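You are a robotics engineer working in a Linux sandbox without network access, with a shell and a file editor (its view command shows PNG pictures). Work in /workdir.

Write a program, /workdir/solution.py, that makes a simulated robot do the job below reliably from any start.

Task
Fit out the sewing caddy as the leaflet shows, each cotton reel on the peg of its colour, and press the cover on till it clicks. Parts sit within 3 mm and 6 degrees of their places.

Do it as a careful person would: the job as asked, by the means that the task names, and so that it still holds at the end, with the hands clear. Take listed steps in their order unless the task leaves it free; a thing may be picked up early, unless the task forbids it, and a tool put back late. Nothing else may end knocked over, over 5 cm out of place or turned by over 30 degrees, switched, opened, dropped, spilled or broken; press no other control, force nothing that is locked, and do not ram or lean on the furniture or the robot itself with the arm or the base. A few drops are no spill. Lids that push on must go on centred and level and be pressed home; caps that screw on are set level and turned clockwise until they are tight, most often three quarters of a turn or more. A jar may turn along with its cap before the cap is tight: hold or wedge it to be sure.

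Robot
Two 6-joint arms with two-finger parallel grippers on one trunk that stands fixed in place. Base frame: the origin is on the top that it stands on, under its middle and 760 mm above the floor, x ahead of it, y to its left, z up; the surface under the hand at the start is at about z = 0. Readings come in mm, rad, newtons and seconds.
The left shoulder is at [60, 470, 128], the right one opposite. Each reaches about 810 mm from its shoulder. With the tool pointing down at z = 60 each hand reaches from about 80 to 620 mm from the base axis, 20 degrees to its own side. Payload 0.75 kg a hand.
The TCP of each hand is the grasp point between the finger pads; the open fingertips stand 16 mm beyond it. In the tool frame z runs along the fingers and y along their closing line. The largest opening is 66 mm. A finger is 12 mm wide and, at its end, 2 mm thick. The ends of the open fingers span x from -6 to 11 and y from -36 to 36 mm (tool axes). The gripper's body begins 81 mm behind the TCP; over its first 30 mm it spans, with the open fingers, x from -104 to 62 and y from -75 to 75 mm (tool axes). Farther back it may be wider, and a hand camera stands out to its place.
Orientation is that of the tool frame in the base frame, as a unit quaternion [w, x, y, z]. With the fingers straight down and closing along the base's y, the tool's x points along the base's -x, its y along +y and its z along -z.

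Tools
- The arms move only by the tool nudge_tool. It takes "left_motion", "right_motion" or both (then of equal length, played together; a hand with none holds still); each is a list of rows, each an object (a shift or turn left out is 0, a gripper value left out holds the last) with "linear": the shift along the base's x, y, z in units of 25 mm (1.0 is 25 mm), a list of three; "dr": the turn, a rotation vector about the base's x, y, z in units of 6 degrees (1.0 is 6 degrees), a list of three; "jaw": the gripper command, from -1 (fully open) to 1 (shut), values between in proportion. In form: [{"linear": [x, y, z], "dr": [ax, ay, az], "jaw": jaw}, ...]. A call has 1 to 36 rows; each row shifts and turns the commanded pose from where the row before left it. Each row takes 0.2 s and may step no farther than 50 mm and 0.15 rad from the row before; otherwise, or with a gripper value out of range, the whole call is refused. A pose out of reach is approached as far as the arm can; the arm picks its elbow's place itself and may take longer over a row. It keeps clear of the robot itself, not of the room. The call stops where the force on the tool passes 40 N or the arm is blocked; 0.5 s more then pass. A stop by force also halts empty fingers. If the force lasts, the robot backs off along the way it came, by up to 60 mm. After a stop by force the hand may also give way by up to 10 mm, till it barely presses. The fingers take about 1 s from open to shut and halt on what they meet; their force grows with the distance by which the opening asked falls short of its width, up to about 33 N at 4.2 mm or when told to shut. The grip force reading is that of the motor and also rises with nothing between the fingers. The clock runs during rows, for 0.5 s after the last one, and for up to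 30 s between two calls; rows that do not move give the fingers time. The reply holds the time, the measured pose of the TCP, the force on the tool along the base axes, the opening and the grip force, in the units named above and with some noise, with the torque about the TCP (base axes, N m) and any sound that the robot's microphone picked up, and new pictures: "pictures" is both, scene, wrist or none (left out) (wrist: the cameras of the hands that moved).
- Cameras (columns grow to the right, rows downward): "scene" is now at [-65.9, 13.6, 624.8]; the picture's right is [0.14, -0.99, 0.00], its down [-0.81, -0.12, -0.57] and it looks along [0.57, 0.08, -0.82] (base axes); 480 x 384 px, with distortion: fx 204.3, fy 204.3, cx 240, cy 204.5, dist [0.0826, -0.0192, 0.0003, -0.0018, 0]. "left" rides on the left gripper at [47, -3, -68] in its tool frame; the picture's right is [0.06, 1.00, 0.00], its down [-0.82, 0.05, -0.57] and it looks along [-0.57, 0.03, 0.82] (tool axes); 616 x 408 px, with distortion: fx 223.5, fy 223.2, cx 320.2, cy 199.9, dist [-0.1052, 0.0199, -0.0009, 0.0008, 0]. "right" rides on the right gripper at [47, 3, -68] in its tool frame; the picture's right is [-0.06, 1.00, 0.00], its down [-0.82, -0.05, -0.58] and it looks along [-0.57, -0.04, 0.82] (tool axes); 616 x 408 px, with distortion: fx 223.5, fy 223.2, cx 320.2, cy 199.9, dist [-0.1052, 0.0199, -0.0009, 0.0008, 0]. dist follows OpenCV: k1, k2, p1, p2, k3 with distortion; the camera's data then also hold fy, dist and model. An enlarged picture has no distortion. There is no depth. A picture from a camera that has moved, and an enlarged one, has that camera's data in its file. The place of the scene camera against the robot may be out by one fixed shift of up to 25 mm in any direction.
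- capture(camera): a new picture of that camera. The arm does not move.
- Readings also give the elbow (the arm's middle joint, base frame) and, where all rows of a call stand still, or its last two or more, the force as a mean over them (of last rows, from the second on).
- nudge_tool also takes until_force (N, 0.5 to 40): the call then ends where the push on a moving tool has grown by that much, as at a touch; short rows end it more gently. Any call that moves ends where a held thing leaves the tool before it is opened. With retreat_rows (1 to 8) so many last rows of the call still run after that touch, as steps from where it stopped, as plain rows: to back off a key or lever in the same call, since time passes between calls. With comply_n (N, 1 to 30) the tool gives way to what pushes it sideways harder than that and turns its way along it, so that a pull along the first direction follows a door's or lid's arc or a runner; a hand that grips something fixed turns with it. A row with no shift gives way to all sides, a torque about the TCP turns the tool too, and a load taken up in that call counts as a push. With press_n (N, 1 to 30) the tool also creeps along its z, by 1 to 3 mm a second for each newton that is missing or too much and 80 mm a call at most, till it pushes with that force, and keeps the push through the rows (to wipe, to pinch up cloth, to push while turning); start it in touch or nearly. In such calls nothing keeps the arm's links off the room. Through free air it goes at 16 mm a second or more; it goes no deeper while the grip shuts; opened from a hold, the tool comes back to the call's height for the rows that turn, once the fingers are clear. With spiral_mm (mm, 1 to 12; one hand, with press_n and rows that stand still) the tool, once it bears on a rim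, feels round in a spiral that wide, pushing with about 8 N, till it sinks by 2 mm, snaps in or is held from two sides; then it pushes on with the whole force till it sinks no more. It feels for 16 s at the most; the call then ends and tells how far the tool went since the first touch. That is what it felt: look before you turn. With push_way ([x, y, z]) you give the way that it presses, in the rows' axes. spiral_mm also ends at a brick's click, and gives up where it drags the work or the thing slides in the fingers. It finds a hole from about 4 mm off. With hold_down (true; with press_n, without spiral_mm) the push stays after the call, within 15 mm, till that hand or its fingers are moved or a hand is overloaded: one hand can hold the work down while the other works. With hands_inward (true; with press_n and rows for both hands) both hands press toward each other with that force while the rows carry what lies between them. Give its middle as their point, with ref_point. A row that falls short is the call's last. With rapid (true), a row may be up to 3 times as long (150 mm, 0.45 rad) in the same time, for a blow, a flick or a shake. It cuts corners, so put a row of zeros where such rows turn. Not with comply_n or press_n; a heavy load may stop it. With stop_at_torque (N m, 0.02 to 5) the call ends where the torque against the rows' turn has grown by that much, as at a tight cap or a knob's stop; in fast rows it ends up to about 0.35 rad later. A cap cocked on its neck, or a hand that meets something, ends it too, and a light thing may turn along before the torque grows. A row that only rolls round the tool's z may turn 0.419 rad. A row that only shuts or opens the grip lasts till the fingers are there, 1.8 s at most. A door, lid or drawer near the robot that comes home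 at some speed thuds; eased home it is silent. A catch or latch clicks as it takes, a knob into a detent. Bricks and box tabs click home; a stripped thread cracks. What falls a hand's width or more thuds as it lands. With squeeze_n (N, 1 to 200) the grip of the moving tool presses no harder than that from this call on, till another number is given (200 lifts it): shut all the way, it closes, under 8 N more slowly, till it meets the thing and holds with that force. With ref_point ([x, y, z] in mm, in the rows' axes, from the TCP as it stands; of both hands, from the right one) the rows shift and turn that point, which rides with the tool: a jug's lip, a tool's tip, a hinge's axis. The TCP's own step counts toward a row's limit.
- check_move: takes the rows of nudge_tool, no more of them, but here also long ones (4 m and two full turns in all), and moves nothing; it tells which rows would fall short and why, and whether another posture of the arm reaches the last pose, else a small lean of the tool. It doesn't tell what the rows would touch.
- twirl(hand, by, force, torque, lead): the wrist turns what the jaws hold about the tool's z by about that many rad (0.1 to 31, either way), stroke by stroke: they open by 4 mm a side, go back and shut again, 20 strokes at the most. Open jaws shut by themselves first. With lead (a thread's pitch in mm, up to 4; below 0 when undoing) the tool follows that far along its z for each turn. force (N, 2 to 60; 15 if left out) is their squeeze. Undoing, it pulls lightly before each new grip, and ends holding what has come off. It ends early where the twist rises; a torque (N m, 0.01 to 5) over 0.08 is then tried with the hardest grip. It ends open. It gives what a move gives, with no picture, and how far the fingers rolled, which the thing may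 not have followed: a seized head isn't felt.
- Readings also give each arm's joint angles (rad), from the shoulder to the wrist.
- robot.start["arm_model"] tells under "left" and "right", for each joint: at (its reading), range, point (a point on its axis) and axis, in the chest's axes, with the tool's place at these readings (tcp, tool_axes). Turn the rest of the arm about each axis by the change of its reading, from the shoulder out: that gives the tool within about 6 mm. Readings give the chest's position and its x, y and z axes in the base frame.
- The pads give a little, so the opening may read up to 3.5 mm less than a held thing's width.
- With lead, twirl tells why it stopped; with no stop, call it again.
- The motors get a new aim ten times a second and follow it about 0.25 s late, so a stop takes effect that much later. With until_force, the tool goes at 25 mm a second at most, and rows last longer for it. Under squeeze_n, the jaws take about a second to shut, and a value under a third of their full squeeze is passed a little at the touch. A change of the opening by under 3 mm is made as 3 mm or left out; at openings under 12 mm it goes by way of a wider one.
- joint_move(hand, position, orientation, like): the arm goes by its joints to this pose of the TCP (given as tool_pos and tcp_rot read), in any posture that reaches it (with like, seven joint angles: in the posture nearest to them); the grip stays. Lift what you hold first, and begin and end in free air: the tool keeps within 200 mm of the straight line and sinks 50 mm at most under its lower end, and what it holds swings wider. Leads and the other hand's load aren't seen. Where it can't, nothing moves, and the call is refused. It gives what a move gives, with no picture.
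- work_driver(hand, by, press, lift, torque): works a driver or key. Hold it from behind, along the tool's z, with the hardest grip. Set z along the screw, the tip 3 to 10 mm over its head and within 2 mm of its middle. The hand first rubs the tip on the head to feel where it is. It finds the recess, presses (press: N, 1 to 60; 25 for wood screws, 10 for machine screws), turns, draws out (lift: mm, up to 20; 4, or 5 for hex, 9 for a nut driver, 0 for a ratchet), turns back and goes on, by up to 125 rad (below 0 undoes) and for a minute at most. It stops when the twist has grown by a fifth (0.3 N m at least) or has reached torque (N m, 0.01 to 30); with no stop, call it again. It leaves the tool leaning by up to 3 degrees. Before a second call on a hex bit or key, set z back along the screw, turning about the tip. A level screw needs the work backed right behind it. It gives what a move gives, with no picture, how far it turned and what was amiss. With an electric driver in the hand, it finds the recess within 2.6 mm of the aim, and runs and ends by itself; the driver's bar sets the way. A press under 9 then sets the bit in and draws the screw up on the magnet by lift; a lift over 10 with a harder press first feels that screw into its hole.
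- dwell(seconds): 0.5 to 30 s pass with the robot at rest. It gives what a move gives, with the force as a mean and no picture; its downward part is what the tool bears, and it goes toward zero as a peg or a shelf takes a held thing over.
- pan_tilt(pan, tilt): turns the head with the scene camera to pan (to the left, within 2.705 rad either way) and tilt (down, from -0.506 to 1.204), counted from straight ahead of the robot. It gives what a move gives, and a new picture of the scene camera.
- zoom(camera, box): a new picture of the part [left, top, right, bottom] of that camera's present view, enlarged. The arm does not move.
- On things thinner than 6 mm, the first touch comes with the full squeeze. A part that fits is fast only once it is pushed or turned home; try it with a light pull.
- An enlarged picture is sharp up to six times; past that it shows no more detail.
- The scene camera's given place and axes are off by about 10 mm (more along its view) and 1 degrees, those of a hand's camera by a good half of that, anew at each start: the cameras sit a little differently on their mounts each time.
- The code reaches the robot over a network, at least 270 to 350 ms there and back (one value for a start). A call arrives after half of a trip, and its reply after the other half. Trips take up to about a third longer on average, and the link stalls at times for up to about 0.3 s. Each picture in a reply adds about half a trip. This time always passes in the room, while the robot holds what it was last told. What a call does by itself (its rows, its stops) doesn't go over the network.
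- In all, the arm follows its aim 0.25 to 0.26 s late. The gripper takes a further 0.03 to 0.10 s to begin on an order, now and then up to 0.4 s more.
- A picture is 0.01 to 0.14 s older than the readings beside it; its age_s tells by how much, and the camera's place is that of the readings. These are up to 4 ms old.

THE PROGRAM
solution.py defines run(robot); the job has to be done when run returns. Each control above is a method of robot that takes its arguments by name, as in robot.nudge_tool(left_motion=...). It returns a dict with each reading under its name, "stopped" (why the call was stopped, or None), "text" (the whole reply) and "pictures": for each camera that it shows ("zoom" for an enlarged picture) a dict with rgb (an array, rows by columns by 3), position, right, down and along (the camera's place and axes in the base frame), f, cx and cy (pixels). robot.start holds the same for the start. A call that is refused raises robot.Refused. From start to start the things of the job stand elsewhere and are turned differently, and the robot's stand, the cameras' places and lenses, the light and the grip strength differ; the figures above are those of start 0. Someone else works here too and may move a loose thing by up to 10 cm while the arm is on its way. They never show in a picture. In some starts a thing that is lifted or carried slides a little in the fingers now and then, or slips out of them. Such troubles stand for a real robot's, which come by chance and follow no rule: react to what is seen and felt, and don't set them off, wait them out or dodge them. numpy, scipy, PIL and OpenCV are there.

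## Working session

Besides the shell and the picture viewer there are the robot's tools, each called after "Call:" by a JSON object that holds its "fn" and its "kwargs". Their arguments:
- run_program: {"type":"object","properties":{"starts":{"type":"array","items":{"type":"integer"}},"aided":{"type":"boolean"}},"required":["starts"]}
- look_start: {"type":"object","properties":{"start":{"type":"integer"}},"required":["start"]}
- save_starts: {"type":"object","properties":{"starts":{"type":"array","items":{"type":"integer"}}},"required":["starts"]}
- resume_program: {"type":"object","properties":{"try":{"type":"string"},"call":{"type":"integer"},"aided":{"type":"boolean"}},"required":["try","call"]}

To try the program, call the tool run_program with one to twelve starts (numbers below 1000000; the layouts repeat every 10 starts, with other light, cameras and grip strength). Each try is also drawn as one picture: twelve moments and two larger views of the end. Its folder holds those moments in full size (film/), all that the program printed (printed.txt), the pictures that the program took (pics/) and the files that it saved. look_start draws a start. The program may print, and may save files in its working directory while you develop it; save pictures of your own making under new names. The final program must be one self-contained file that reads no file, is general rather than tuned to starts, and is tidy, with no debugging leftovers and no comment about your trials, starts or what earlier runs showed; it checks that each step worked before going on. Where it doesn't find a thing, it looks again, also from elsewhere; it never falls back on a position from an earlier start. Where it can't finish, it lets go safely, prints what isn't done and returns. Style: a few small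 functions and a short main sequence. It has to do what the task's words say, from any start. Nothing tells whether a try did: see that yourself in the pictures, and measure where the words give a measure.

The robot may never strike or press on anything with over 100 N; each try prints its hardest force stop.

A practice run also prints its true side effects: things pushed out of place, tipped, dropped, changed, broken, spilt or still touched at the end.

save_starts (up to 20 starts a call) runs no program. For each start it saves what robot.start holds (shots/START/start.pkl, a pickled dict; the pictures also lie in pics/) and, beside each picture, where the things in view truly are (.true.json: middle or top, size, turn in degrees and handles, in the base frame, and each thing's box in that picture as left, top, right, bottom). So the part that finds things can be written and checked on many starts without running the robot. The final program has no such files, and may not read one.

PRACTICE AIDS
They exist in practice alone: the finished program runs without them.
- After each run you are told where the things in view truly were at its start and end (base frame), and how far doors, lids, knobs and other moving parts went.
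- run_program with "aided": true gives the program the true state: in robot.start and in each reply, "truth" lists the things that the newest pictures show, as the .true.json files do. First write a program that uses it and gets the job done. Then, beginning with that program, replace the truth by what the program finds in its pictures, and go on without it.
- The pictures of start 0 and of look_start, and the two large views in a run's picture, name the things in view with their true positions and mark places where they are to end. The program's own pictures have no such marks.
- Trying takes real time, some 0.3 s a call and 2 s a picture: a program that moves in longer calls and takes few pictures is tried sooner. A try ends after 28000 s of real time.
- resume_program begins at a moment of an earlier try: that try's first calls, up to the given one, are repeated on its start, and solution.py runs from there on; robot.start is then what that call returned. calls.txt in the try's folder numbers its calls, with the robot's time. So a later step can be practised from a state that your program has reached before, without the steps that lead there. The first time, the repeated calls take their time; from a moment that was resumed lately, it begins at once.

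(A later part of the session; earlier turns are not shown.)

```bash
cd /workdir; cat src/30_vision.py src/35_find.py
```

```text
# ---------------------------------------------------------------- seeing

Fit = namedtuple('Fit', 'pose share count info')


def likeness(rgb, colour):
    """How well pixels match a colour index (or an array of them), from 0 to 1."""
    hsv = cv2.cvtColor(rgb.reshape(-1, 1, 3), cv2.COLOR_RGB2HSV).reshape(rgb.shape)
    hue, width, low, high = np.moveaxis(RANGES[colour], -1, 0)
    margins = ((width - abs((hsv[..., 0] - hue + 180) % 360 - 180)) / 5,
               (hsv[..., 1] - low) / .12, (high - hsv[..., 1]) / .12, (hsv[..., 2] - 15) / 12)
    return np.prod([np.clip(m + .5, 0, 1) for m in margins], axis=0)


def contrast(inside, outside, colour):
    """How well pairs of pixels match the two sides of an edge of a colour, from -1 to 1."""
    like = likeness(inside, colour)
    step = np.clip(6 * np.log((inside.sum(axis=-1) + 24) / (outside.sum(axis=-1) + 24)), -1, 1)
    plain = like - likeness(outside, colour)
    return np.select([colour == DARK, colour == WHITE, colour == LIGHT, colour >= GREY],
                     [-step, np.maximum(plain, like * step), like * step, like * abs(step) ** .5], plain)


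class Shot:
    """A picture, the pose of its camera, and the things that may hide others in it."""

    def __init__(self, picture, camera, gains=np.ones(3)):
        rgb = np.float32(picture['rgb'])
        burnt = np.clip((rgb - 240) / 15, 0, 1)
        self.rgb = cv2.GaussianBlur(np.float32(rgb * (gains + burnt * (max(gains) - gains))), (0, 0), .7)
        self.size = np.array(self.rgb.shape[1::-1])
        self.f = np.array([picture['f'], picture.get('fy', picture['f'])])
        self.middle = np.array([picture['cx'], picture['cy']]) - .5
        self.dist = np.array(picture.get('dist', np.zeros(5)), float)
        self.camera, self.gains, self.blockers = camera, gains, []

    @property
    def eye(self):
        return self.camera[:3, 3]

    def project(self, points):
        local = (points - self.eye) @ self.camera[:3, :3]
        ab = local[..., :2] / np.maximum(local[..., 2:], 1e-3)
        ab /= np.maximum(1, np.linalg.norm(ab, axis=-1, keepdims=True) / 2.2)
        a, b = ab[..., 0], ab[..., 1]
        k1, k2, p1, p2 = self.dist[:4]
        r2 = a * a + b * b
        k = 1 + k1 * r2 + k2 * r2 * r2 + 2 * p1 * b + 2 * p2 * a
        return self.middle + self.f * np.stack([a * k + p2 * r2, b * k + p1 * r2], axis=-1)

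    def on_level(self, pixels, z):
        """The points at height z that show at these pixels."""
        ab = cv2.undistortPoints((pixels[:, None] - self.middle) / self.f, np.eye(3), self.dist)
        rays = np.c_[ab[:, 0], np.ones(len(ab))] @ self.camera[:3, :3].T
        return self.eye + rays * (z - self.eye[2]) / rays[:, 2:]

    def within(self, pixels, margin=3):
        return ((pixels > margin) & (pixels < self.size - 1 - margin)).all(axis=-1)

    def sample(self, pixels):
        return cv2.remap(self.rgb, pixels.astype(np.float32), None, cv2.INTER_LINEAR,
                         borderMode=cv2.BORDER_REPLICATE)

    def patch(self, point, half, scale):
        """A small picture that looks right at a point, at scale px to the mm and half mm each way."""
        along, n = unit(point - self.eye), int(half * scale)
        right = unit(np.cross(self.camera[:3, 1], along))
        camera = self.camera.copy()
        camera[:3, :3] = np.c_[right, np.cross(along, right), along]
        steps = (np.arange(-2 * n, 2 * n) + .5) / (2 * scale)
        pixels = self.project(point + steps[:, None, None] * camera[:3, 1] + steps[:, None] * right)
        rgb = cv2.resize(self.sample(pixels), (2 * n, 2 * n), interpolation=cv2.INTER_AREA)
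        patch = Shot({'rgb': rgb, 'f': scale * np.linalg.norm(point - self.eye), 'cx': n, 'cy': n}, camera)
        patch.blockers = self.blockers
        return patch

    def paint(self, things, window):
        """Draws things within a window of pixels: the face at each pixel, and those faces."""
        faces = []
        for shape, T in things:
            front = shape.facing(apply(inverse(T), self.eye))
            faces.append((apply(T, shape.quads[front]), shape.normal[front] @ T[:3, :3].T,
                          shape.colour[:-1][front]))
        quads, normals, colours = map(np.concatenate, zip(*faces))
        depth, corners = (quads - self.eye) @ self.camera[:3, 2], self.project(quads)
        drawn = ((corners.max(axis=1) > window[0]) & (corners.min(axis=1) < window[1])).all(axis=1)
        drawn = np.flatnonzero(drawn & (depth.min(axis=1) > 1))
        canvas = np.full(self.rgb.shape[:2], -1, np.int32)
        corners = np.round(corners * 8).astype(np.int32)
        for i in drawn[np.argsort(-depth[drawn].max(axis=1))]:
            cv2.fillConvexPoly(canvas, corners[i], int(i), shift=3)
        return canvas, np.r_[quads[:, 0], [Z]], np.r_[normals, [0 * Z]], np.r_[colours, NONE]

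    def index(self, pixels):
        return tuple(np.round(np.clip(pixels, 0, self.size - 1)).astype(int).T[::-1])

    def edges(self, shape, T, close=False):
        """The edges of a shape at pose T that stand out in this picture, in the shape's frame."""
        edges = shape.edges(apply(inverse(T), self.eye), close)
        points = apply(T, edges[0])
        pixels, _, out = self.frame(points, edges[1] @ T[:3, :3].T)
        seen = self.within(pixels)
        if seen.any():
            window = pixels[seen].min(axis=0) - 3, pixels[seen].max(axis=0) + 3
            canvas, corner, normal, colour = self.paint([(shape, T)] + self.blockers, window)
            for side in (-2, 0, 2):
                face = canvas[self.index(pixels + side * out)]
                seen &= ((corner[face] - points) * normal[face]).sum(axis=1) < (3 if side else .8)
            seen &= (colour[face] != edges[2]) | (edges[2] >= DARK) | close
        return tuple(column[seen] for column in edges)

    def frame(self, points, tangents):
        """Pixels of edge points, and the picture's directions along and out of the edges."""
        pixels = self.project(points)
        along = unit(self.project(points + .1 * tangents) - pixels)
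        return pixels, along, along[..., ::-1] * [-1, 1]

    def offsets(self, edges, T, reach, close=False):
        """How far out from each expected edge the real one lies (px), and if there is one."""
        points, tangents, colours = edges
        pixels, along, out = self.frame(apply(T, points), tangents @ T[:3, :3].T)
        steps = np.arange(-reach - 2, reach + 2.1, .5)
        line = pixels[:, None] + steps[:, None] * out[:, None]
        rgb = sum(self.sample(line + k * along[:, None]) for k in (-1.3, 0, 1.3)) / 3
        slope = np.linalg.norm(rgb[:, 6:-2] - rgb[:, 2:-6], axis=2)
        slope /= 2 * rgb.mean(axis=(1, 2))[:, None] + 20
        score = slope * (contrast(rgb[:, :-8], rgb[:, 8:], colours[:, None]) + .6 * close)
        steps = steps[4:-4]
        before, peak, after = slope[:, :-2], slope[:, 1:-1], slope[:, 2:]
        score = (score * np.exp(-(steps / reach) ** 2))[:, 1:-1] * (peak >= before) * (peak > after)
        k = np.arange(len(points)), score.argmax(axis=1)
        fine = (before[k] - after[k]) / np.minimum(before[k] - 2 * peak[k] + after[k], -1e-9) / 4
        return steps[1 + k[1]] + np.clip(fine, -.25, .25), (score[k] > .04) & self.within(pixels), out

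    def scores(self, shape, T, guesses, width):
        """How well the shape's coloured edges fit the picture at each of many poses like T."""
        points, tangents, colours = shape.edges(apply(inverse(T), self.eye))
        use = np.flatnonzero(colours != ANY)
        use, scores = use[::len(use) // 250 + 1], []
        for some in np.array_split(guesses, len(guesses) // 1000 + 1):
            turns = some[:, :3, :3].transpose(0, 2, 1)
            pixels, _, out = self.frame(points[use] @ turns + some[:, None, :3, 3], tangents[use] @ turns)
            score = contrast(self.sample(pixels - width * out), self.sample(pixels + width * out), colours[use])
            scores.append((score * self.within(pixels)).mean(axis=1))
        return np.concatenate(scores)

    def matching(self, shape, T):
        """The pixels at which the shape should show, its colours there, and how well they agree."""
        canvas, _, _, colours = self.paint([(shape, T)] + self.blockers, (0, self.size))
        mask = (canvas >= 0) & (canvas < shape.facing(apply(inverse(T), self.eye)).sum())
        colours = np.minimum(colours[canvas[mask]], ANY)
        return mask, colours, likeness(self.rgb[mask], colours) if mask.any() else np.zeros(0)

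    def agreement(self, shape, T):
        _, colours, like = self.matching(shape, T)
        return like[colours < ANY].sum() / max((colours < ANY).sum(), 1)

    def showing(self, shape, T):
        """A mask of the pixels that the shape explains."""
        mask, _, like = self.matching(shape, T)
        mask[mask] = like > .3
        return cv2.dilate(np.uint8(mask), np.ones((5, 5)))


def fit(shots, shape, prior, cov, start=None, reaches=(7, 5, 3, 2), close=False):
    """The pose at which the shape's edges best match the pictures, given a rough one."""
    T, stiff = prior if start is None else start, np.linalg.inv(cov)
    for n, reach in enumerate(reaches):
        if n in (0, len(reaches) - 2):
            edges = [shot.edges(shape, T, close) for shot in shots]
        rows, errors, total = [np.zeros((0, 6))], [np.zeros(0)], 0
        for shot, seen in zip(shots, edges):
            if len(seen[0]):
                offset, found, out = shot.offsets(seen, T, reach, close)
                points = apply(T, seen[0][found])
                slope = np.stack([((shot.project(points + .01 * e) - shot.project(points))
                                   * out[found]).sum(axis=1) * 100 for e in (X, Y, Z)], axis=1)
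                rows.append(np.c_[slope, np.cross(points - T[:3, 3], slope)])
                errors.append(offset[found])
                total += len(found)
        rows, errors, step = np.concatenate(rows), np.concatenate(errors), np.zeros(6)
        for scale in np.array([1, .5, .3, .3]) * reach:
            weight = 1 / (1 + ((errors - rows @ step) / scale) ** 2) ** 2
            info = rows.T @ (rows * weight[:, None])
            step = np.linalg.solve(info + stiff, rows.T @ (weight * errors) + stiff @ gap(T, prior))
        T = moved(T, step)
    count = int((abs(errors - rows @ step) < 1).sum())
    return Fit(T, count / max(total, 1), count, info)


def search(shot, shape, prior, cov, draws=1500, tries=4):
    """As fit, where the rough pose may be too far off for its edges to be found from there."""
    steps = np.random.default_rng(0).multivariate_normal(np.zeros(6), cov, draws)
    guesses = poses(prior[:3, 3] + steps[:, :3],
                    Rotation.from_rotvec(steps[:, 3:]) * Rotation.from_matrix(prior[:3, :3]))
    starts = [prior, *guesses[np.argsort(-shot.scores(shape, prior, guesses, 4))[:tries]]]
    return max((fit([shot], shape, prior, cov, start, (10, 7, 5, 3, 2)) for start in starts),
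               key=lambda found: found.count * found.share)


# ---------------------------------------------------------------- finding things

BOARD = np.array([[-100, -365], [245, 327]])
BOARD_TOP = 9.2
WORK_AREA = np.mgrid[-310:331:160, -420:521:235, 0:61:60].reshape(3, -1).T
OUTLOOKS = ((0, 0), (0, 230), (170, 230), (170, 400), (0, 400), (-170, 180), (170, 0), (-120, -60),
            (100, -250), (-80, -250))
TILTS = [pose(turn=2 * np.pi * k / count * Z) @ pose(turn=tilt * DEG * Y)
         for tilt, count in ((0, 1), (20, 8), (42, 12), (65, 16), (90, 24)) for k in range(count)]


def floor_under(point):
    return BOARD_TOP * ((point[..., :2] > BOARD[0]) & (point[..., :2] < BOARD[1])).all(axis=-1)


def in_work_area(point):
    """Whether a point lies in reach before the leaflet and the robot."""
    x, y = point[..., 0], point[..., 1]
    return (x > np.where(y > 80, -300, -190)) & (x < np.where(y > 150, 325, 255)) & (y > -420) & (y < 520)


def white_balance(shot):
    """The gains that make the board's mat a middle grey in a picture of the caddy."""
    points = np.mgrid[-90:235:8, -150:320:8, 9:10].reshape(3, -1).T
    pixels = shot.project(points)
    rgb = shot.sample(pixels[shot.within(pixels)][None])[0]
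    rgb = rgb[rgb.min(axis=1) > .6 * rgb.max(axis=1)]
    tint = np.median(rgb / rgb.mean(axis=1, keepdims=True), axis=0)
    return shot.gains * [127, 130, 133] / tint / np.median(rgb)


def grain(rgb, *maps):
    """Edges as complex numbers: the size tells how clear each is, the angle is twice its own."""
    layers = np.dstack([np.log(rgb + 8), *(cv2.GaussianBlur(m, (0, 0), .8) / 2 for m in maps)])
    gx, gy = (cv2.Sobel(layers, -1, *order) for order in ((1, 0), (0, 1)))
    edge = ((gx + 1j * gy) ** 2).sum(axis=2)
    return edge / (abs(edge) + .5)


def showy(rgb, colour):
    """How well each pixel shows a colour; white has to be brighter than the mat."""
    if colour == DARK:
        light = np.log(rgb.sum(axis=2) + 24)
        return np.clip(4 * (cv2.GaussianBlur(light, (0, 0), 4) - light), 0, 1)
    return likeness(rgb, colour) * (np.minimum(rgb.max(axis=2) / 150, 1) ** 2 if colour in (WHITE, GREY) else 1)


def blobs(shot, kind, most, explained):
    """Points at the middles of the clearest patches that have a part's colour and size."""
    def blurred(layer, width):
        layer = cv2.resize(np.float32(layer * (1 - explained)), None, fx=1 / 3, fy=1 / 3, interpolation=cv2.INTER_AREA)
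        return cv2.GaussianBlur(layer, (0, 0), width * radius)

    colour, radius, _ = kind.mark
    radius *= shot.f[0] / np.linalg.norm(shot.on_level(shot.size[None] / 2, 0) - shot.eye) / 3
    like = showy(shot.rgb, colour)
    response = blurred(like, .6) - blurred(like, 1.5)
    if colour == GREY:   # grey is common, so edges that run all ways count instead
        edges = grain(shot.rgb)
        response = blurred(abs(edges), .75) - np.hypot(blurred(edges.real, .75), blurred(edges.imag, .75))
        response *= np.minimum(3 * blurred(like, .55), 1)
    peaks = (response == cv2.dilate(response, np.ones((int(radius) + 3,) * 2))) & (response > .04)
    pixels = np.argwhere(peaks)[np.argsort(-response[peaks])][:, ::-1] * 3. + 1
    points = shot.on_level(pixels, 20) if len(pixels) else np.zeros((0, 3))
    return points[in_work_area(points)][:most]


class Window:
    """The edges and colours round a point of a picture, over which a part's likeness is slid."""

    def __init__(self, shot, kind, point, reach):
        self.kind, self.scale = kind, 1.2
        self.shot = shot.patch(point, np.linalg.norm(kind.half) * 1.7 + reach, self.scale)
        self.colours = np.unique(kind.shape.colour[kind.shape.spot_face])
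        maps = [showy(self.shot.rgb, c) for c in self.colours]
        edges = grain(self.shot.rgb, *(m for m, c in zip(maps, self.colours) if c < DARK))
        self.maps = np.float32([edges.real, edges.imag, *maps])

    def slide(self, T, reach):
        """The merit of the best shift of pose T across the view, and the shifted pose."""
        shape, n = self.kind.shape, int(reach * self.scale)
        windows = np.lib.stride_tricks.sliding_window_view(self.maps, (2 * n + 1,) * 2, (1, 2))

        def total(channels, pixels, weights):
            column, row = np.clip(np.round(pixels).astype(int) - n, 0, windows.shape[1] - 1).T
            return np.maximum(np.tensordot(np.float32(weights), windows[channels, row, column], 1), 0)

        eye = apply(inverse(T), self.shot.eye)
        points, tangents, _ = shape.edges(eye)
        pixels, _, out = self.shot.frame(apply(T, points), tangents @ T[:3, :3].T)
        angle, merit = (out @ [1, 1j]) ** 2, 1
        lengthwise = (angle * angle.sum().conj()).real > 0
        for some in (lengthwise, ~lengthwise):
            merit *= total(np.repeat([0, 1], some.sum()), np.tile(pixels[some], (2, 1)),
                           np.r_[angle.real[some], angle.imag[some]] / some.sum()) ** .5
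        weight = (unit(eye - shape.spot) * shape.normal[shape.spot_face]).sum(axis=1)
        seen = weight > .2
        colour = np.searchsorted(self.colours, shape.colour[shape.spot_face[seen]])
        weight = weight[seen] / np.sqrt(np.bincount(colour, weight[seen]))[colour]
        merit *= total(2 + colour, self.shot.project(apply(T, shape.spot[seen])), weight / weight.sum()) ** 1.5
        merit *= min(len(out) / self.kind.outline, 1) ** .5
        row, column = np.unravel_index(merit.argmax(), merit.shape)
        return merit.max(), pose(self.shot.camera[:3, :2] @ [column - n, row - n] / self.scale) @ T


def clearance(kind, T):
    """How far a part's lowest point lies over the board or the desk."""
    return T[2, 3] - kind.depth(T) - floor_under(T[:3, 3])


def resting(kind, T, eye, height):
    """Pose T, slid along the line of sight until the part has this clearance."""
    T, ray = T.copy(), T[:3, 3] - eye
    for _ in range(2):
        T[:3, 3] += ray * (height - clearance(kind, T)) / ray[2]
    return T


def slack(kind, T, shift, height, tilt):
    """The covariance of a part's rough pose; a round part's turn about its axis does not show."""
    cov = spread(shift, shift, height, tilt, tilt, tilt)
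    if kind.round:
        cov[3:, 3:] -= .999 * cov[3, 3] * np.outer(T[:3, 2], T[:3, 2])
    return cov


def identify(shot, kind, point, reach=12, height=0):
    """The merit and the pose with which a round part best explains the picture near a point."""
    def rated(T, reach):
        merit, T = window.slide(T, reach)
        leaning = .9 - .06 * kind.half[2] / kind.half[0]
        return merit * (1.1 if T[2, 2] > .998 else 1 if abs(T[2, 2]) < .15 else leaning), T

    window = Window(shot, kind, point, reach)
    rough = [rated(resting(kind, pose(point - T[:3, :3] @ kind.mark[2]) @ T, shot.eye, height), reach)
             for T in TILTS]
    results = [(0, rough[0][1])]
    for k, (merit, T) in enumerate(rough[:1] + sorted(rough[1:], key=first, reverse=True)[:3]):
        if merit > .08:
            T = resting(kind, T, shot.eye, height)
            found = fit([shot.patch(T[:3, 3], 45, 1.6)], kind.shape, T, slack(kind, T, 4, 2, 8 if k else .2),
                        reaches=(4, 3, 2, 2))
            results.append((rated(found.pose, 1)[0] * found.share ** .3, found.pose))
    return max(results, key=first)


def first(pair):
    return pair[0]


def long_parts(shot, kind, explained):
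    """Merits and poses of a long part, tried beside every long straight edge in the picture."""
    _, beside, ridge = kind.mark
    grey = cv2.normalize(np.log(shot.rgb[..., 0] + 8), None, 0, 255, cv2.NORM_MINMAX, cv2.CV_8U)
    ends = cv2.createLineSegmentDetector().detect(grey)[0].reshape(-1, 2, 2).astype(float)
    ends = ends[explained[shot.index(ends.mean(axis=1))] == 0]
    ends = shot.on_level(ends.reshape(-1, 2), kind.foot + kind.half[2] + ridge[2]).reshape(-1, 2, 3)
    grid = np.array([(side * beside + x, y, 0) for side in (1, -1) for x in (-2, 0, 2) for y in range(-84, 85, 4)])
    rough, tried = [], []
    for a, b in ends:
        if np.linalg.norm(b - a) > max(kind.half[1] / 6, 14) and in_work_area((a + b) / 2):
            for turn in np.arange(2 // len(kind.turns)) * np.pi + np.arctan2(*(b - a)[1::-1]) + np.pi / 2:
                T = pose((a + b) / 2 - ridge, turn * Z)
                guesses = poses(apply(T, grid), Rotation.from_rotvec([turn * Z] * len(grid)))
                scores = shot.scores(kind.shape, T, guesses, 2)
                rough.append((scores.max(), guesses[scores.argmax()]))
    for _, T in sorted(rough, key=first, reverse=True):
        if len(tried) < 16 and all(np.linalg.norm(gap(T, other)[:3]) > 4 for other in tried):
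            tried.append(T)
            found = fit([shot], kind.shape, T, spread(4, 4, 1, .3, .3, 2), reaches=(6, 4, 3, 2))
            yield found.share * shot.agreement(kind.shape, found.pose) * in_work_area(found.pose[:3, 3]), found.pose


def recognise(shot, wanted, known):
    """Finds the wanted parts, where the known things do not already explain the picture."""
    explained, wanted, found = np.zeros(shot.rgb.shape[:2], np.uint8), list(wanted), []
    for shape, T in known:
        explained |= shot.showing(shape, T)
    coloured = [kind for kind in wanted if kind.round and kind is not BOBBIN]
    for group in ([RACK], [COVER], [LONG], [SHORT], coloured, [BOBBIN]):
        candidates = []
        for kind in filter(wanted.__contains__, dict.fromkeys(group)):
            if kind.round:
                points = blobs(shot, kind, 24 if kind is BOBBIN else 6, explained)
                candidates += [(*identify(shot, kind, point), kind) for point in points]
            else:
                candidates += [(*pair, kind) for pair in long_parts(shot, kind, explained)]
        for merit, T, kind in sorted(candidates, key=first, reverse=True):
            if kind in wanted and merit > kind.least:
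                own = shot.showing(kind.shape, T)
                if (own & explained).sum() < .5 * own.sum():
                    wanted.remove(kind)
                    found.append((kind, T))
                    explained |= own
    return found, explained
```

```bash
cd /workdir; cat src/40_arm.py src/50_setup.py src/55_plan.py
```

```text
# ---------------------------------------------------------------- the arms

JOINTS = [0, 1, 3, 4, 5, 6]
UPPER_ARM, FOREARM, HAND = np.array([59.55, 0, 300]), 300, 199.75
REACH = 597   # of the wrist; a straighter elbow locks the arm
SAG = np.array([0, 39, 34, 100, 75, 0]) * 1e-6      # rad by which a joint gives, per mm of lever
GIVE = np.array([4, 4, 4, 15, 15, 15]) * 1e-6       # the same for each N that the tool pushes with
FRICTION = np.array([4.5, 10.3, 8, .6, .5, 3]) * 1e-3 # rad by which a joint trails its command
LEARNING = np.array([0, .3, .3, .5, .5, 0])         # share of a joint's miss that is made up for
WIDEST, EMPTY = 66, .9   # the opening of the open fingers, and the most that empty shut ones read

# Sections of a finger from its tip back: z, then x from and to, then y beyond half the opening.
FINGER = ((15.6, -1.4, 8.5, 0, 2), (-10, -10.7, 13.7, 2.6, 13.2), (-25, -16.2, 16.7, 4.1, 19.8),
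          (-50, -25.3, 21.8, 6.7, 30.7))


def jaw(opening):
    return max(1 - 2 * float(opening) / WIDEST, -1)


def fingers(opening):
    faces = []
    for side in (1, -1):
        rings = [[(x, side * (opening / 2 + y), z)
                  for x, y in ((x0, y0), (x1, y0), (x1, y1), (x0, y1))[::side]]
                 for z, x0, x1, y0, y1 in FINGER]
        faces += loft(rings, 'dark none none')
    return Shape(faces, 1.5)


def camera_of(picture):
    axes = np.array([picture['right'], picture['down'], picture['along']]).T
    return pose(picture['position'], Rotation.from_matrix(axes).as_rotvec())


def box_round(wide, points, least=60):
    """The box of a wide view that holds the points, as far as they are in view."""
    pixels = np.clip(wide.project(points), 0, wide.size)
    low, high = pixels.min(axis=0), pixels.max(axis=0)
    half = wide.size / 2 * min(max(*((high - low) / wide.size), least / wide.size[1]), 1)
    middle = np.clip((low + high) / 2, half, wide.size - half)
    return [int(v) for v in np.r_[middle - half, middle + half]]


def enlarge(robot, head, points):
    picture = robot.zoom(camera='scene', box=box_round(head, points))['pictures']['zoom']
    return Shot(picture, head.camera, head.gains)


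def mosaic(robot, head, points):
    """A sharp picture of all the points in the head's view, pieced together from enlarged ones."""
    pixels, tile = np.clip(head.project(points), 0, head.size), head.size // 6
    low, high = pixels.min(axis=0), pixels.max(axis=0)
    low, high = np.minimum(low, head.size - tile), np.maximum(high - tile, 0)
    counts = np.ceil(abs(high - low) / (.85 * tile)).astype(int) + 1
    pictures = [robot.zoom(camera='scene', box=[int(v) for v in np.r_[corner, corner + tile]])['pictures']['zoom']
                for corner in itertools.product(*map(np.linspace, low, high, counts))]
    f = min(5.5 * head.f[0], 1200)
    scales = np.array([[f / p['f']] for p in pictures])
    corners = -scales * [(p['cx'], p['cy']) for p in pictures]
    origin = corners.min(axis=0)
    size = tuple(((corners + scales * head.size).max(axis=0) - origin).astype(int))
    ramps = [np.minimum(np.arange(1, n + 1), np.arange(n, 0, -1)) for n in head.size[::-1]]
    weight, total = np.float32(np.minimum.outer(*ramps))[..., None], 1e-6
    for picture, scale, corner in zip(pictures, scales, corners):
        warp = np.c_[scale * np.eye(2), corner - origin + (scale - 1) / 2]
        total = total + cv2.warpAffine(np.dstack([picture['rgb'] * weight, weight]), warp, size)
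    whole = {'rgb': total[..., :3] / total[..., 3:], 'f': f, 'cx': -origin[0], 'cy': -origin[1]}
    return Shot(whole, head.camera, head.gains)


class Arm:
    """One arm, with the errors of its base, its joints and its camera's mount as far as known."""

    def __init__(self, robot, side):
        self.robot, self.side, self.base = robot, side, np.eye(4)
        model = robot.start['arm_model'][side]
        self.root = np.add(robot.start['chest position'], model['point'][1])
        self.limits = np.array(model['range'])[JOINTS]
        self.error = np.zeros(15)
        self.cov = np.diag(np.r_[20, 20, 4, np.array([2, .6, .8, 3.5, 2, 2]) * DEG,
                                 6, 4, 12, np.full(3, .6 * DEG)] ** 2)
        self.heard = ''
        self.note(robot.start)
        self.lens = robot.start['pictures'][side]
        self.mount = inverse(self.reading) @ camera_of(self.lens)
        self.command, self.bias, self.gains = self.reading, np.zeros(6), np.ones(3)

    def chain(self, q):
        """Tool poses in the robot's own frame for rows of joint angles."""
        q = np.atleast_2d(q)
        upper = Rotation.from_euler('ZY', np.c_[-q[:, 0], q[:, 1]])
        fore = upper * Rotation.from_rotvec(q[:, 2:3] * Y)
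        tool = fore * Rotation.from_euler('ZYZ', q[:, 3:] * [-1, 1, -1])
        return poses(self.root + upper.apply(UPPER_ARM) + fore.apply(FOREARM * Z)
                     + tool.apply(HAND * Z), tool)

    def unchain(self, T, reach=605):
        """The joint angles for tool poses in the robot's own frame, with the wrist kept within reach."""
        T = np.reshape(T, (-1, 4, 4))
        x, y, z = (T[:, :3, 3] - HAND * T[:, :3, 2] - self.root).T
        upper, far = np.linalg.norm(UPPER_ARM), np.minimum(np.sqrt(x * x + y * y + z * z), reach)
        heading, slope = np.arctan2(y, x), np.arctan2(np.hypot(x, y), z)
        up, down = (np.arccos(np.clip((a * a + far * far - b * b) / (2 * a * far), -1, 1))
                    for a, b in ((upper, FOREARM), (FOREARM, upper)))
        shoulder = slope - up - np.arctan2(UPPER_ARM[0], UPPER_ARM[2])
        fore = Rotation.from_euler('ZY', np.c_[heading, slope + down])
        wrist = (fore.inv() * Rotation.from_matrix(T[:, :3, :3])).as_euler('ZYZ')
        return np.c_[-heading, shoulder, slope + down - shoulder, wrist * [-1, 1, -1]]

    def joints(self, goals):
        return self.unchain(inverse(pose(self.error[:3]) @ self.base) @ goals, REACH) - self.error[3:9]

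    def tools(self, path):
        return pose(self.error[:3]) @ self.base @ self.chain(path + self.error[3:9])

    def frames(self, error):
        """Where the tool and its camera are, given these errors."""
        tool = pose(error[:3]) @ self.base @ self.chain(self.q + error[3:9])[0]
        return tool, tool @ moved(self.mount, error[9:])

    @property
    def tool(self):
        return self.frames(self.error)[0]

    @property
    def shoulder(self):
        return apply(self.base, self.root) + self.error[:3]

    def reach(self, tools):
        return np.linalg.norm(tools[:, :3, 3] - HAND * tools[:, :3, 2] - self.shoulder, axis=1)

    def bearing(self, point):
        return np.arctan2(*(point - self.shoulder)[1::-1])

    def note(self, reply):
        w, *xyz = reply[f'{self.side}_tcp_rot']
        self.reading = pose(reply[f'{self.side}_tool_pos'], Rotation.from_quat([*xyz, w]).as_rotvec())
        self.q = self.unchain(self.reading)[0]
        self.opening, self.reply = reply[f'{self.side}_gripper_width'], reply
        self.heard += reply.get('heard', '')

    def send(self, rows, **options):
        self.note(self.robot.nudge_tool(**{f'{self.side}_motion': rows}, **options))
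        return self.reply['stopped']

    def levers(self, q, along=0):
        """By how many mm a point on the tool's z rises for each rad of each joint."""
        def height(angles):
            return (self.chain(angles) @ [0, 0, along, 1])[:, 2]
        return np.stack([height(q + d) - height(q) for d in 1e-3 * np.eye(6)], axis=1) * 1e3

    def sagging(self, q):
        """The commands at which the joints rest at angles q."""
        return q + SAG * self.levers(q, -110) + self.bias

    def anchor(self, q):
        """Goes to these joint angles by the robot's own way, after which the commanded pose is known."""
        command = self.chain(self.sagging(q[None]))[0]
        x, y, z, w = Rotation.from_matrix(command[:3, :3]).as_quat().tolist()
        posture = {} if q is self.q else {'like': self.robot.start[f'{self.side}_joint angles']}
        with contextlib.suppress(self.robot.Refused):
            self.note(self.robot.joint_move(hand=self.side, position=command[:3, 3].tolist(),
                                            orientation=[w, x, y, z], **posture))
            self.command = command

    def route(self, goals, pace):
        """Joint angles row by row: along straight lines, or by the joints where the tool turns far."""
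        here, path, t = self.tool, [self.q], np.linspace(0, 1, 41)[:, None]
        for goal in goals:
            step = gap(here, goal)
            if np.linalg.norm(step[3:]) < .2:
                fine = self.joints(np.array([moved(here, step * k) for k in t]))
            else:
                T = self.chain(path[-1] + t * (self.joints(goal) - path[-1]))
                T[:, 2, 3] = np.maximum(T[:, 2, 3], np.linspace(T[0, 2, 3], T[-1, 2, 3], len(T)))
                fine = self.unchain(T, REACH)
            fine = np.clip(fine, self.limits[:, 0] + .1, self.limits[:, 1] - .1)
            T = self.chain(fine)
            shifts = np.linalg.norm(np.diff(T[:, :3, 3], axis=0), axis=1)
            turns = np.linalg.norm(np.diff(T[:, :3, :3], axis=0), axis=(1, 2)) / np.sqrt(2)
            cost = np.r_[0, np.cumsum(np.maximum(shifts / pace, turns / .11) + 1e-6)]
            marks = np.linspace(0, cost[-1], int(cost[-1]) + 2)[1:]
            path += list(np.transpose([np.interp(marks, cost, angles) for angles in fine.T]))
            here = goal

    def follow(self, path, opening=None, free=True, **options):
        """Follows rows of joint angles, leading each joint by its sag and friction; tells of a stop."""
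        leads = list(itertools.accumulate(np.diff(path, axis=0), initial=np.zeros(6),
                                          func=lambda lead, step: np.clip(lead + step / .001, -1, 1)))
        leads = np.array(leads[1:] + [leads[-1]] * 2 + [leads[-1] * [0, 0, 0, 1, 1, 1]])
        rows = []
        for T in self.chain(self.sagging(np.r_[path[1:], [path[-1]] * 3]) + leads * FRICTION):
            step, self.command = gap(self.command, T), T
            parts = int(max(np.linalg.norm(step[:3]) / 49, np.linalg.norm(step[3:]) / .149)) + 1
            rows += [{'linear': (step[:3] / 25 / parts).tolist(),
                      'dr': (step[3:] / (6 * DEG) / parts).tolist()}] * parts
        if opening is not None:
            rows[0] = {**rows[0], 'jaw': jaw(opening)}
        for start in range(0, len(rows), 36):
            if self.send(rows[start:start + 36], **options):
                self.command = self.chain(self.sagging(self.q[None]))[0]
                return self.reply['stopped']
        if free and abs(path[-1] - self.q).max() > .12:
            return 'the arm fell short'
        if free:
            self.bias = np.clip(self.bias + (path[-1] - self.q) * LEARNING, -.03, .03)
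        return None

    def go(self, *goals, pace=32, **options):
        return self.follow(self.route(goals, pace), **options)

    def ease(self, goal, point, **options):
        """Brings a point of the tool a short way to its place in the goal, and the tool to its heading.

        This is done by the wrist, which has little friction; the shoulder helps to change the height.
        """
        def miss(angles):
            T = self.tools(angles)[0]
            return np.r_[apply(goal, point) - apply(T, point), 100 * gap(T, goal)[5]]

        q = self.q.copy()
        sinks = abs(miss(q)[2]) > 1.5
        joints, rows = [1, 3, 4, 5][1 - sinks:], [2, 0, 1, 3][1 - sinks:]
        for _ in range(2):
            J = np.array([miss(q) - miss(q + d) for d in 1e-4 * np.eye(6)[joints]]).T[rows] * 1e4
            q[joints] += np.linalg.solve(J.T @ J + 100 * np.eye(len(rows)), J.T @ miss(q)[rows])
        return self.follow(np.linspace(self.q, q, 2 + sinks), **options)

    def settle(self, goal, point, within, span=0):
        """Brings a point of the tool, and a span each side of it, to the goal; tells if it is near."""
        for attempt in range(9):
            miss = apply(goal, point) - apply(self.tool, point)
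            across = np.hypot(np.linalg.norm(miss[:2]), span * gap(self.tool, goal)[5] / 2)
            near = np.linalg.norm(miss) < 3.5
            if across < within and abs(miss[2]) < 1.5 or attempt == 8 or attempt > 2 and not near:
                return near
            if attempt < 2 and not near:
                self.go(goal, pace=8)
            else:
                self.ease(goal, point)

    def press(self, force):
        """Pushes straight down with about this force, and eases off again."""
        q = self.q
        self.follow(np.linspace(q, q - GIVE * self.levers(q[None])[0] * force, 7), free=False)
        self.follow(np.array([self.q, self.q]), free=False)

    def grip(self, opening, **options):
        self.send([{'jaw': jaw(opening)}], **options)

    def view(self, picture, things=()):
        """A picture of the hand's camera, in which the fingers and these things may hide others."""
        tool, camera = self.frames(self.error)
        shot = Shot(picture, camera, self.gains)
        shot.blockers = [(fingers(self.opening), tool), *things]
        return shot

    def look(self, things=(), points=None):
        """Takes a picture, wide or enlarged on some points."""
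        if points is None:
            picture = self.robot.capture(camera=self.side)['pictures'][self.side]
        else:
            box = box_round(self.view(self.lens), points, 80)
            picture = self.robot.zoom(camera=self.side, box=box)['pictures']['zoom']
        self.q = self.unchain(camera_of(picture) @ inverse(self.mount))[0]
        return self.view(picture, things)

    def calibrate(self, shot, shape, carried=False):
        """Updates the errors from a picture of the caddy or of the fingers; tells if they were seen."""
        def seen(error):
            tool, camera = self.frames(error)
            return shot.camera @ inverse(camera) @ (tool if carried else np.eye(4))

        def slope(error):
            return np.array([gap(seen(error), seen(error + d)) for d in 1e-4 * np.eye(15)]).T * 1e4

        if not carried:
            self.cov[:3, :3] += .3 ** 2 * np.eye(3)
        J, error = slope(self.error), self.error
        cov = J @ self.cov @ J.T + spread(.6, .6, .6, .15, .15, .15)
        rough = np.trace(cov[:3, :3]) > 9
        found = (search if rough else fit)(*(shot if rough else [shot],), shape, seen(error), cov)
        if found.share < .4 or found.count < 40:
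            return False
        noise = inverse(found.info / 3 + inverse(100 * cov)) + spread(.15, .15, .15, .07, .07, .07)
        for _ in range(3):
            J = slope(error)
            gain = self.cov @ J.T @ inverse(J @ self.cov @ J.T + noise)
            error = self.error + gain @ (gap(seen(error), found.pose) + J @ (error - self.error))
        self.error, self.cov = error, self.cov - gain @ J @ self.cov
        return True


# ---------------------------------------------------------------- getting ready

class Unfinished(Exception):
    """A step that could not be done."""


def around(T, *half):
    """The corners of a box about a pose."""
    return apply(T, np.array(list(itertools.product((-1, 1), repeat=3))) * half)


def park(arm):
    """Takes the arm up and out to its own side, clear of the work and of the head's view."""
    heading = arm.bearing(apply(arm.base, arm.root * [1, 1.2, 1] + 300 * X))
    rest = aim(apply(pose(arm.shoulder, heading * Z), [270, 0, 170]), heading, 0)
    for attempt in range(5):
        if np.linalg.norm(gap(arm.tool, rest)) < 25:
            return
        if arm.go(raised(arm.tool, max(230 - arm.tool[2, 3], 0)), rest):
            arm.anchor(arm.joints(rest)[0] if attempt else arm.q)
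    raise Unfinished(f'the {arm.side} arm is stuck')


def find_tray(robot):
    """The head's wide view, and the tray's pose as the head sees it from the robot's frame."""
    for pan, tilt in ((.2, 1), (-.2, .9), (.6, .9)):
        picture = robot.pan_tilt(pan=pan, tilt=tilt)['pictures']['scene']
        wide = Shot(picture, camera_of(picture))
        mask = cv2.morphologyEx(np.uint8(likeness(wide.rgb, NAMES.index('tray')) > .5),
                                cv2.MORPH_OPEN, np.ones((3, 3)))
        outlines = cv2.findContours(mask, cv2.RETR_EXTERNAL, cv2.CHAIN_APPROX_SIMPLE)[0]
        for outline in sorted(outlines, key=cv2.contourArea, reverse=True)[:3]:
            middle, size, angle = cv2.minAreaRect(np.float32(wide.on_level(outline[:, 0], 25)[:, :2]))
            angle = (angle + 90 * (size[0] > size[1]) + 90) % 180 - 90
            guesses = [pose((*middle, 0), (angle + turn) * DEG * Z) for turn in (0, 180)]
            shot = enlarge(robot, wide, around(guesses[0], 120, 160, 30))
            found = max((search(shot, TRAY, T, spread(8, 8, 15, 1, 1, 2)) for T in guesses),
                        key=lambda found: found.count)
            if found.share > .45:
                return wide, found.pose
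    raise Unfinished('the tray was not found')


def viewpoint(point, heading, lean, distance):
    """The tool pose whose fingers point at a point from this far."""
    return aim(point, heading, lean) @ pose(-distance * Z)


def calibrate(arm):
    """Shows the hand's camera its own fingers, and the caddy from several sides."""
    inward, bearing = -np.sign(arm.root[1]), arm.bearing(np.zeros(3))
    views = ((0, 10, 170), (50, 15, 140), (-50, 25, 150), (10, 35, 170), (-90, 0, 140), (0, 0, 200))
    fingers_seen = views_taken = 0
    for turn, lean, distance in views:
        arm.go(viewpoint((0, -30 * inward, 20), bearing + inward * turn * DEG, lean * DEG, distance))
        if fingers_seen < 2:
            shot = arm.look(points=around(arm.tool, 20, 55, 20))
            shot.blockers = []
            fingers_seen += arm.calibrate(shot, fingers(arm.opening), carried=True)
        shot = arm.look()
        if arm.calibrate(shot, TRAY):
            arm.gains, views_taken = white_balance(shot), views_taken + 1
        if views_taken == 4 and fingers_seen:
            return
    raise Unfinished(f'the {arm.side} arm could not be calibrated')


def get_ready(robot, arms):
    """Parks the arms, finds the caddy and takes it as the frame; gives the head's view."""
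    for arm in arms:
        arm.anchor(arm.q)
        park(arm)
    head, tray = find_tray(robot)
    head.camera = inverse(tray) @ head.camera
    head.gains = white_balance(head)
    for arm in arms:
        arm.base = inverse(pose(tray[:3, 3] * [1, 1, 0], np.arctan2(tray[1, 0], tray[0, 0]) * Z))
        calibrate(arm)
        park(arm)
    return head


# ---------------------------------------------------------------- planning grasps

Plan = namedtuple('Plan', 'cost arm grasp start seat')
PINCH = np.array([3.5, 0, 13])   # the point of the tool that grips
CLEAR = 85                       # what is carried passes at this height
GRID = np.mgrid[-460:480, -620:640].transpose(1, 2, 0)
MARGINS = ((8, .3), (5, 1), (3, 3), (1, np.inf))  # mm round the hand, and the cost of lacking them
# Boxes of the hand behind its fingers: x from and to, half the width in y, z from and to.
HAND_BOXES = ((-34, 14, 80, -110, -76), (34, 66, 16, -113, -81), (-109, -54, 28, -150, -104),
              (-39, 39, 39, -230, -101), (-34, 24, 45, -80, -52))
HAND_BODY = Shape([face for x0, x1, y, z0, z1 in HAND_BOXES
                   for face in block((x1 - x0) / 2, y, 5, z0, z1, 'dark ' * 3, ((x0 + x1) / 2, 0))], 20)


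def hand_points(opening):
    """Points on the surface of the hand."""
    z = np.r_[15.6:-10:-2.5, -10:-52:-5]
    x0, x1, y0, y1 = (np.interp(-z, *np.array(FINGER)[:, [0, k]].T * [[-1], [1]]) for k in range(1, 5))
    points = [np.c_[x0 + t * (x1 - x0), side * (opening / 2 + y), z]
              for t in np.linspace(0, 1, 5) for side in (1, -1) for y in (y0, y1)]
    for x0, x1, y, z0, z1 in HAND_BOXES:
        box = np.stack(np.meshgrid(*(np.linspace(a, b, (b - a) // 11 + 2)
                                     for a, b in ((x0, x1), (-y, y), (z0, z1)))), axis=-1)
        points.append(box[(box == box.min(axis=(0, 1, 2))).any(axis=-1) | (box == box.max(axis=(0, 1, 2))).any(axis=-1)])
    return np.concatenate(points)


def ground(arms, shot, explained):
    """Heights of the board, the leaflet's stand, the robot, and whatever hides the desk behind."""
    x, y = GRID[..., 0], GRID[..., 1]
    heights = np.maximum(floor_under(GRID), 2.04 * (x - 254) * (y > -275) * (y < 150))
    bodies = [((215, 245), 11, 24), ((215, 305), 11, 24), (arms[0].base[:2, 3], 60, 700)]
    for arm in arms:
        bodies += [(arm.shoulder[:2], 110, 25), (arm.shoulder[:2], 100, 200)]
    for middle, radius, top in bodies:
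        heights = np.maximum(heights, top * (np.linalg.norm(GRID - middle, axis=-1) < radius))
    behind = (x > 255) & (y >= 150)
    tint = shot.rgb / (shot.rgb.sum(axis=2, keepdims=True) + 1)
    cells = np.c_[GRID[behind], 0 * x[behind]]
    pixels = shot.project(cells)
    desk = np.median(tint[shot.index(pixels[shot.within(pixels) & (cells[:, 0] < 300)])], axis=0)
    bare = cv2.medianBlur(np.uint8(np.linalg.norm(tint - desk, axis=2) < .07) | explained, 9)
    hidden = True
    for z in range(0, 240, 8):
        pixels = shot.project(cells + z * Z)
        hidden &= ~shot.within(pixels) | (bare[shot.index(pixels)] == 0)
        heights[behind] += hidden * np.where(shot.within(pixels), 4, 12)
    return heights


def relief(heights, things):
    """The height map with these things on it, widened by each of the margins."""
    tops = np.zeros(heights.shape, np.float32)
    quads = np.concatenate([apply(T, shape.quads) for shape, T in things])
    for quad in quads[np.argsort(quads[..., 2].max(axis=1))]:
        cv2.fillConvexPoly(tops, np.int32(8 * (quad[:, :2] - GRID[0, 0])[:, ::-1]), quad[:, 2].max(), shift=3)
    return [cv2.dilate(np.float32(np.maximum(tops, heights)) + r / 4,
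                       cv2.getStructuringElement(cv2.MORPH_ELLIPSE, (2 * r + 1,) * 2)) for r, _ in MARGINS]


def room(body, tools, maps):
    """The least height of a body's points over each map, in each tool pose."""
    points = body @ tools[:, :3, :3].transpose(0, 2, 1) + tools[:, None, :3, 3]
    cells = np.clip(np.round(points[..., :2] - GRID[0, 0]), 0, np.array(GRID.shape[:2]) - 1).astype(int)
    return np.array([(points[..., 2] - heights[cells[..., 0], cells[..., 1]]).min(axis=1) for heights in maps])


def headroom(tool):
    """How far the tool has to rise for its fingers to pass over everything."""
    return np.maximum(CLEAR + 12 - tool[..., 2, 3], 35)


def backed_off(tool):
    """Tool poses drawn back along the fingers till these pass over everything."""
    out = tool.copy()
    out[..., :3, 3] += tool[..., :3, 2] * headroom(tool)[..., None] / np.minimum(tool[..., 2:3, 2], -.3)
    return out


def strain(arm, tools, opening, maps, lift):
    """The cost of working in each tool pose, from the reach, the joints and the room for the hand."""
    cost = np.where(abs(tools[:, 2, 1]) < .3, 10 * tools[:, 2, 1] ** 2, np.inf)
    for T in (tools, raised(tools, lift), backed_off(tools)):
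        q, reach = arm.joints(T), arm.reach(T)
        able = ((q > arm.limits[:, 0] + .15) & (q < arm.limits[:, 1] - .15)).all(axis=1)
        able &= (reach < REACH) & (q[:, 4] > .3) & (abs(q[:, 3]) < 2) & (T[:, 2, 2] < -.45)
        cost += np.where(able, (np.maximum(reach - 540, 0) / 70) ** 2 + q ** 2 @ [0, 0, 0, .05, 0, .02], np.inf)
    able = np.isfinite(cost)
    rooms = room(hand_points(opening), tools[able], maps)
    cost[able] += np.where(rooms.T < 0, [penalty for _, penalty in MARGINS], 0).sum(axis=1)
    return cost


def level(kind, T):
    """The same pose of a round part, spun so that its y axis is level."""
    return T @ pose(turn=np.arctan2(T[2, 1], T[2, 0]) * Z) if kind.round and T[2, 2] < .999 else T


def plan(arms, kind, start, seat, maps, failed=()):
    """The best way for an arm to take a part from one pose to another, unlike the grips that failed."""
    starts = np.array([level(kind, start @ end) @ turn for end in kind.ends for turn in kind.turns])
    seats, plans = level(kind, seat) @ kind.turns, []
    usual = 15 if seat[2, 2] > .5 else 75
    for lean, shallow in itertools.product(range(usual - 75, usual + 46, 5), (0, 2.5)):
        grasp = aim(kind.grip, kind.heading, lean * DEG) @ pose(-PINCH - shallow * Z)
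        for arm in arms:
            pick, put = (strain(arm, T @ grasp, min(kind.width + spare, WIDEST), maps, CLEAR + kind.half[2] - T[0, 2, 3])
                         for T, spare in ((starts, 12), (seats, 5)))
            for tool in failed:
                pick += 3 * (np.linalg.norm((starts @ grasp - tool)[:, :3, :3], axis=(1, 2)) < .5)
            cost = pick.min() + put.min() + ((lean - usual) / 35) ** 2 + shallow
            plans.append(Plan(cost, arm, grasp, starts[pick.argmin()], seats[put.argmin()]))
    return min(plans, key=first)
```

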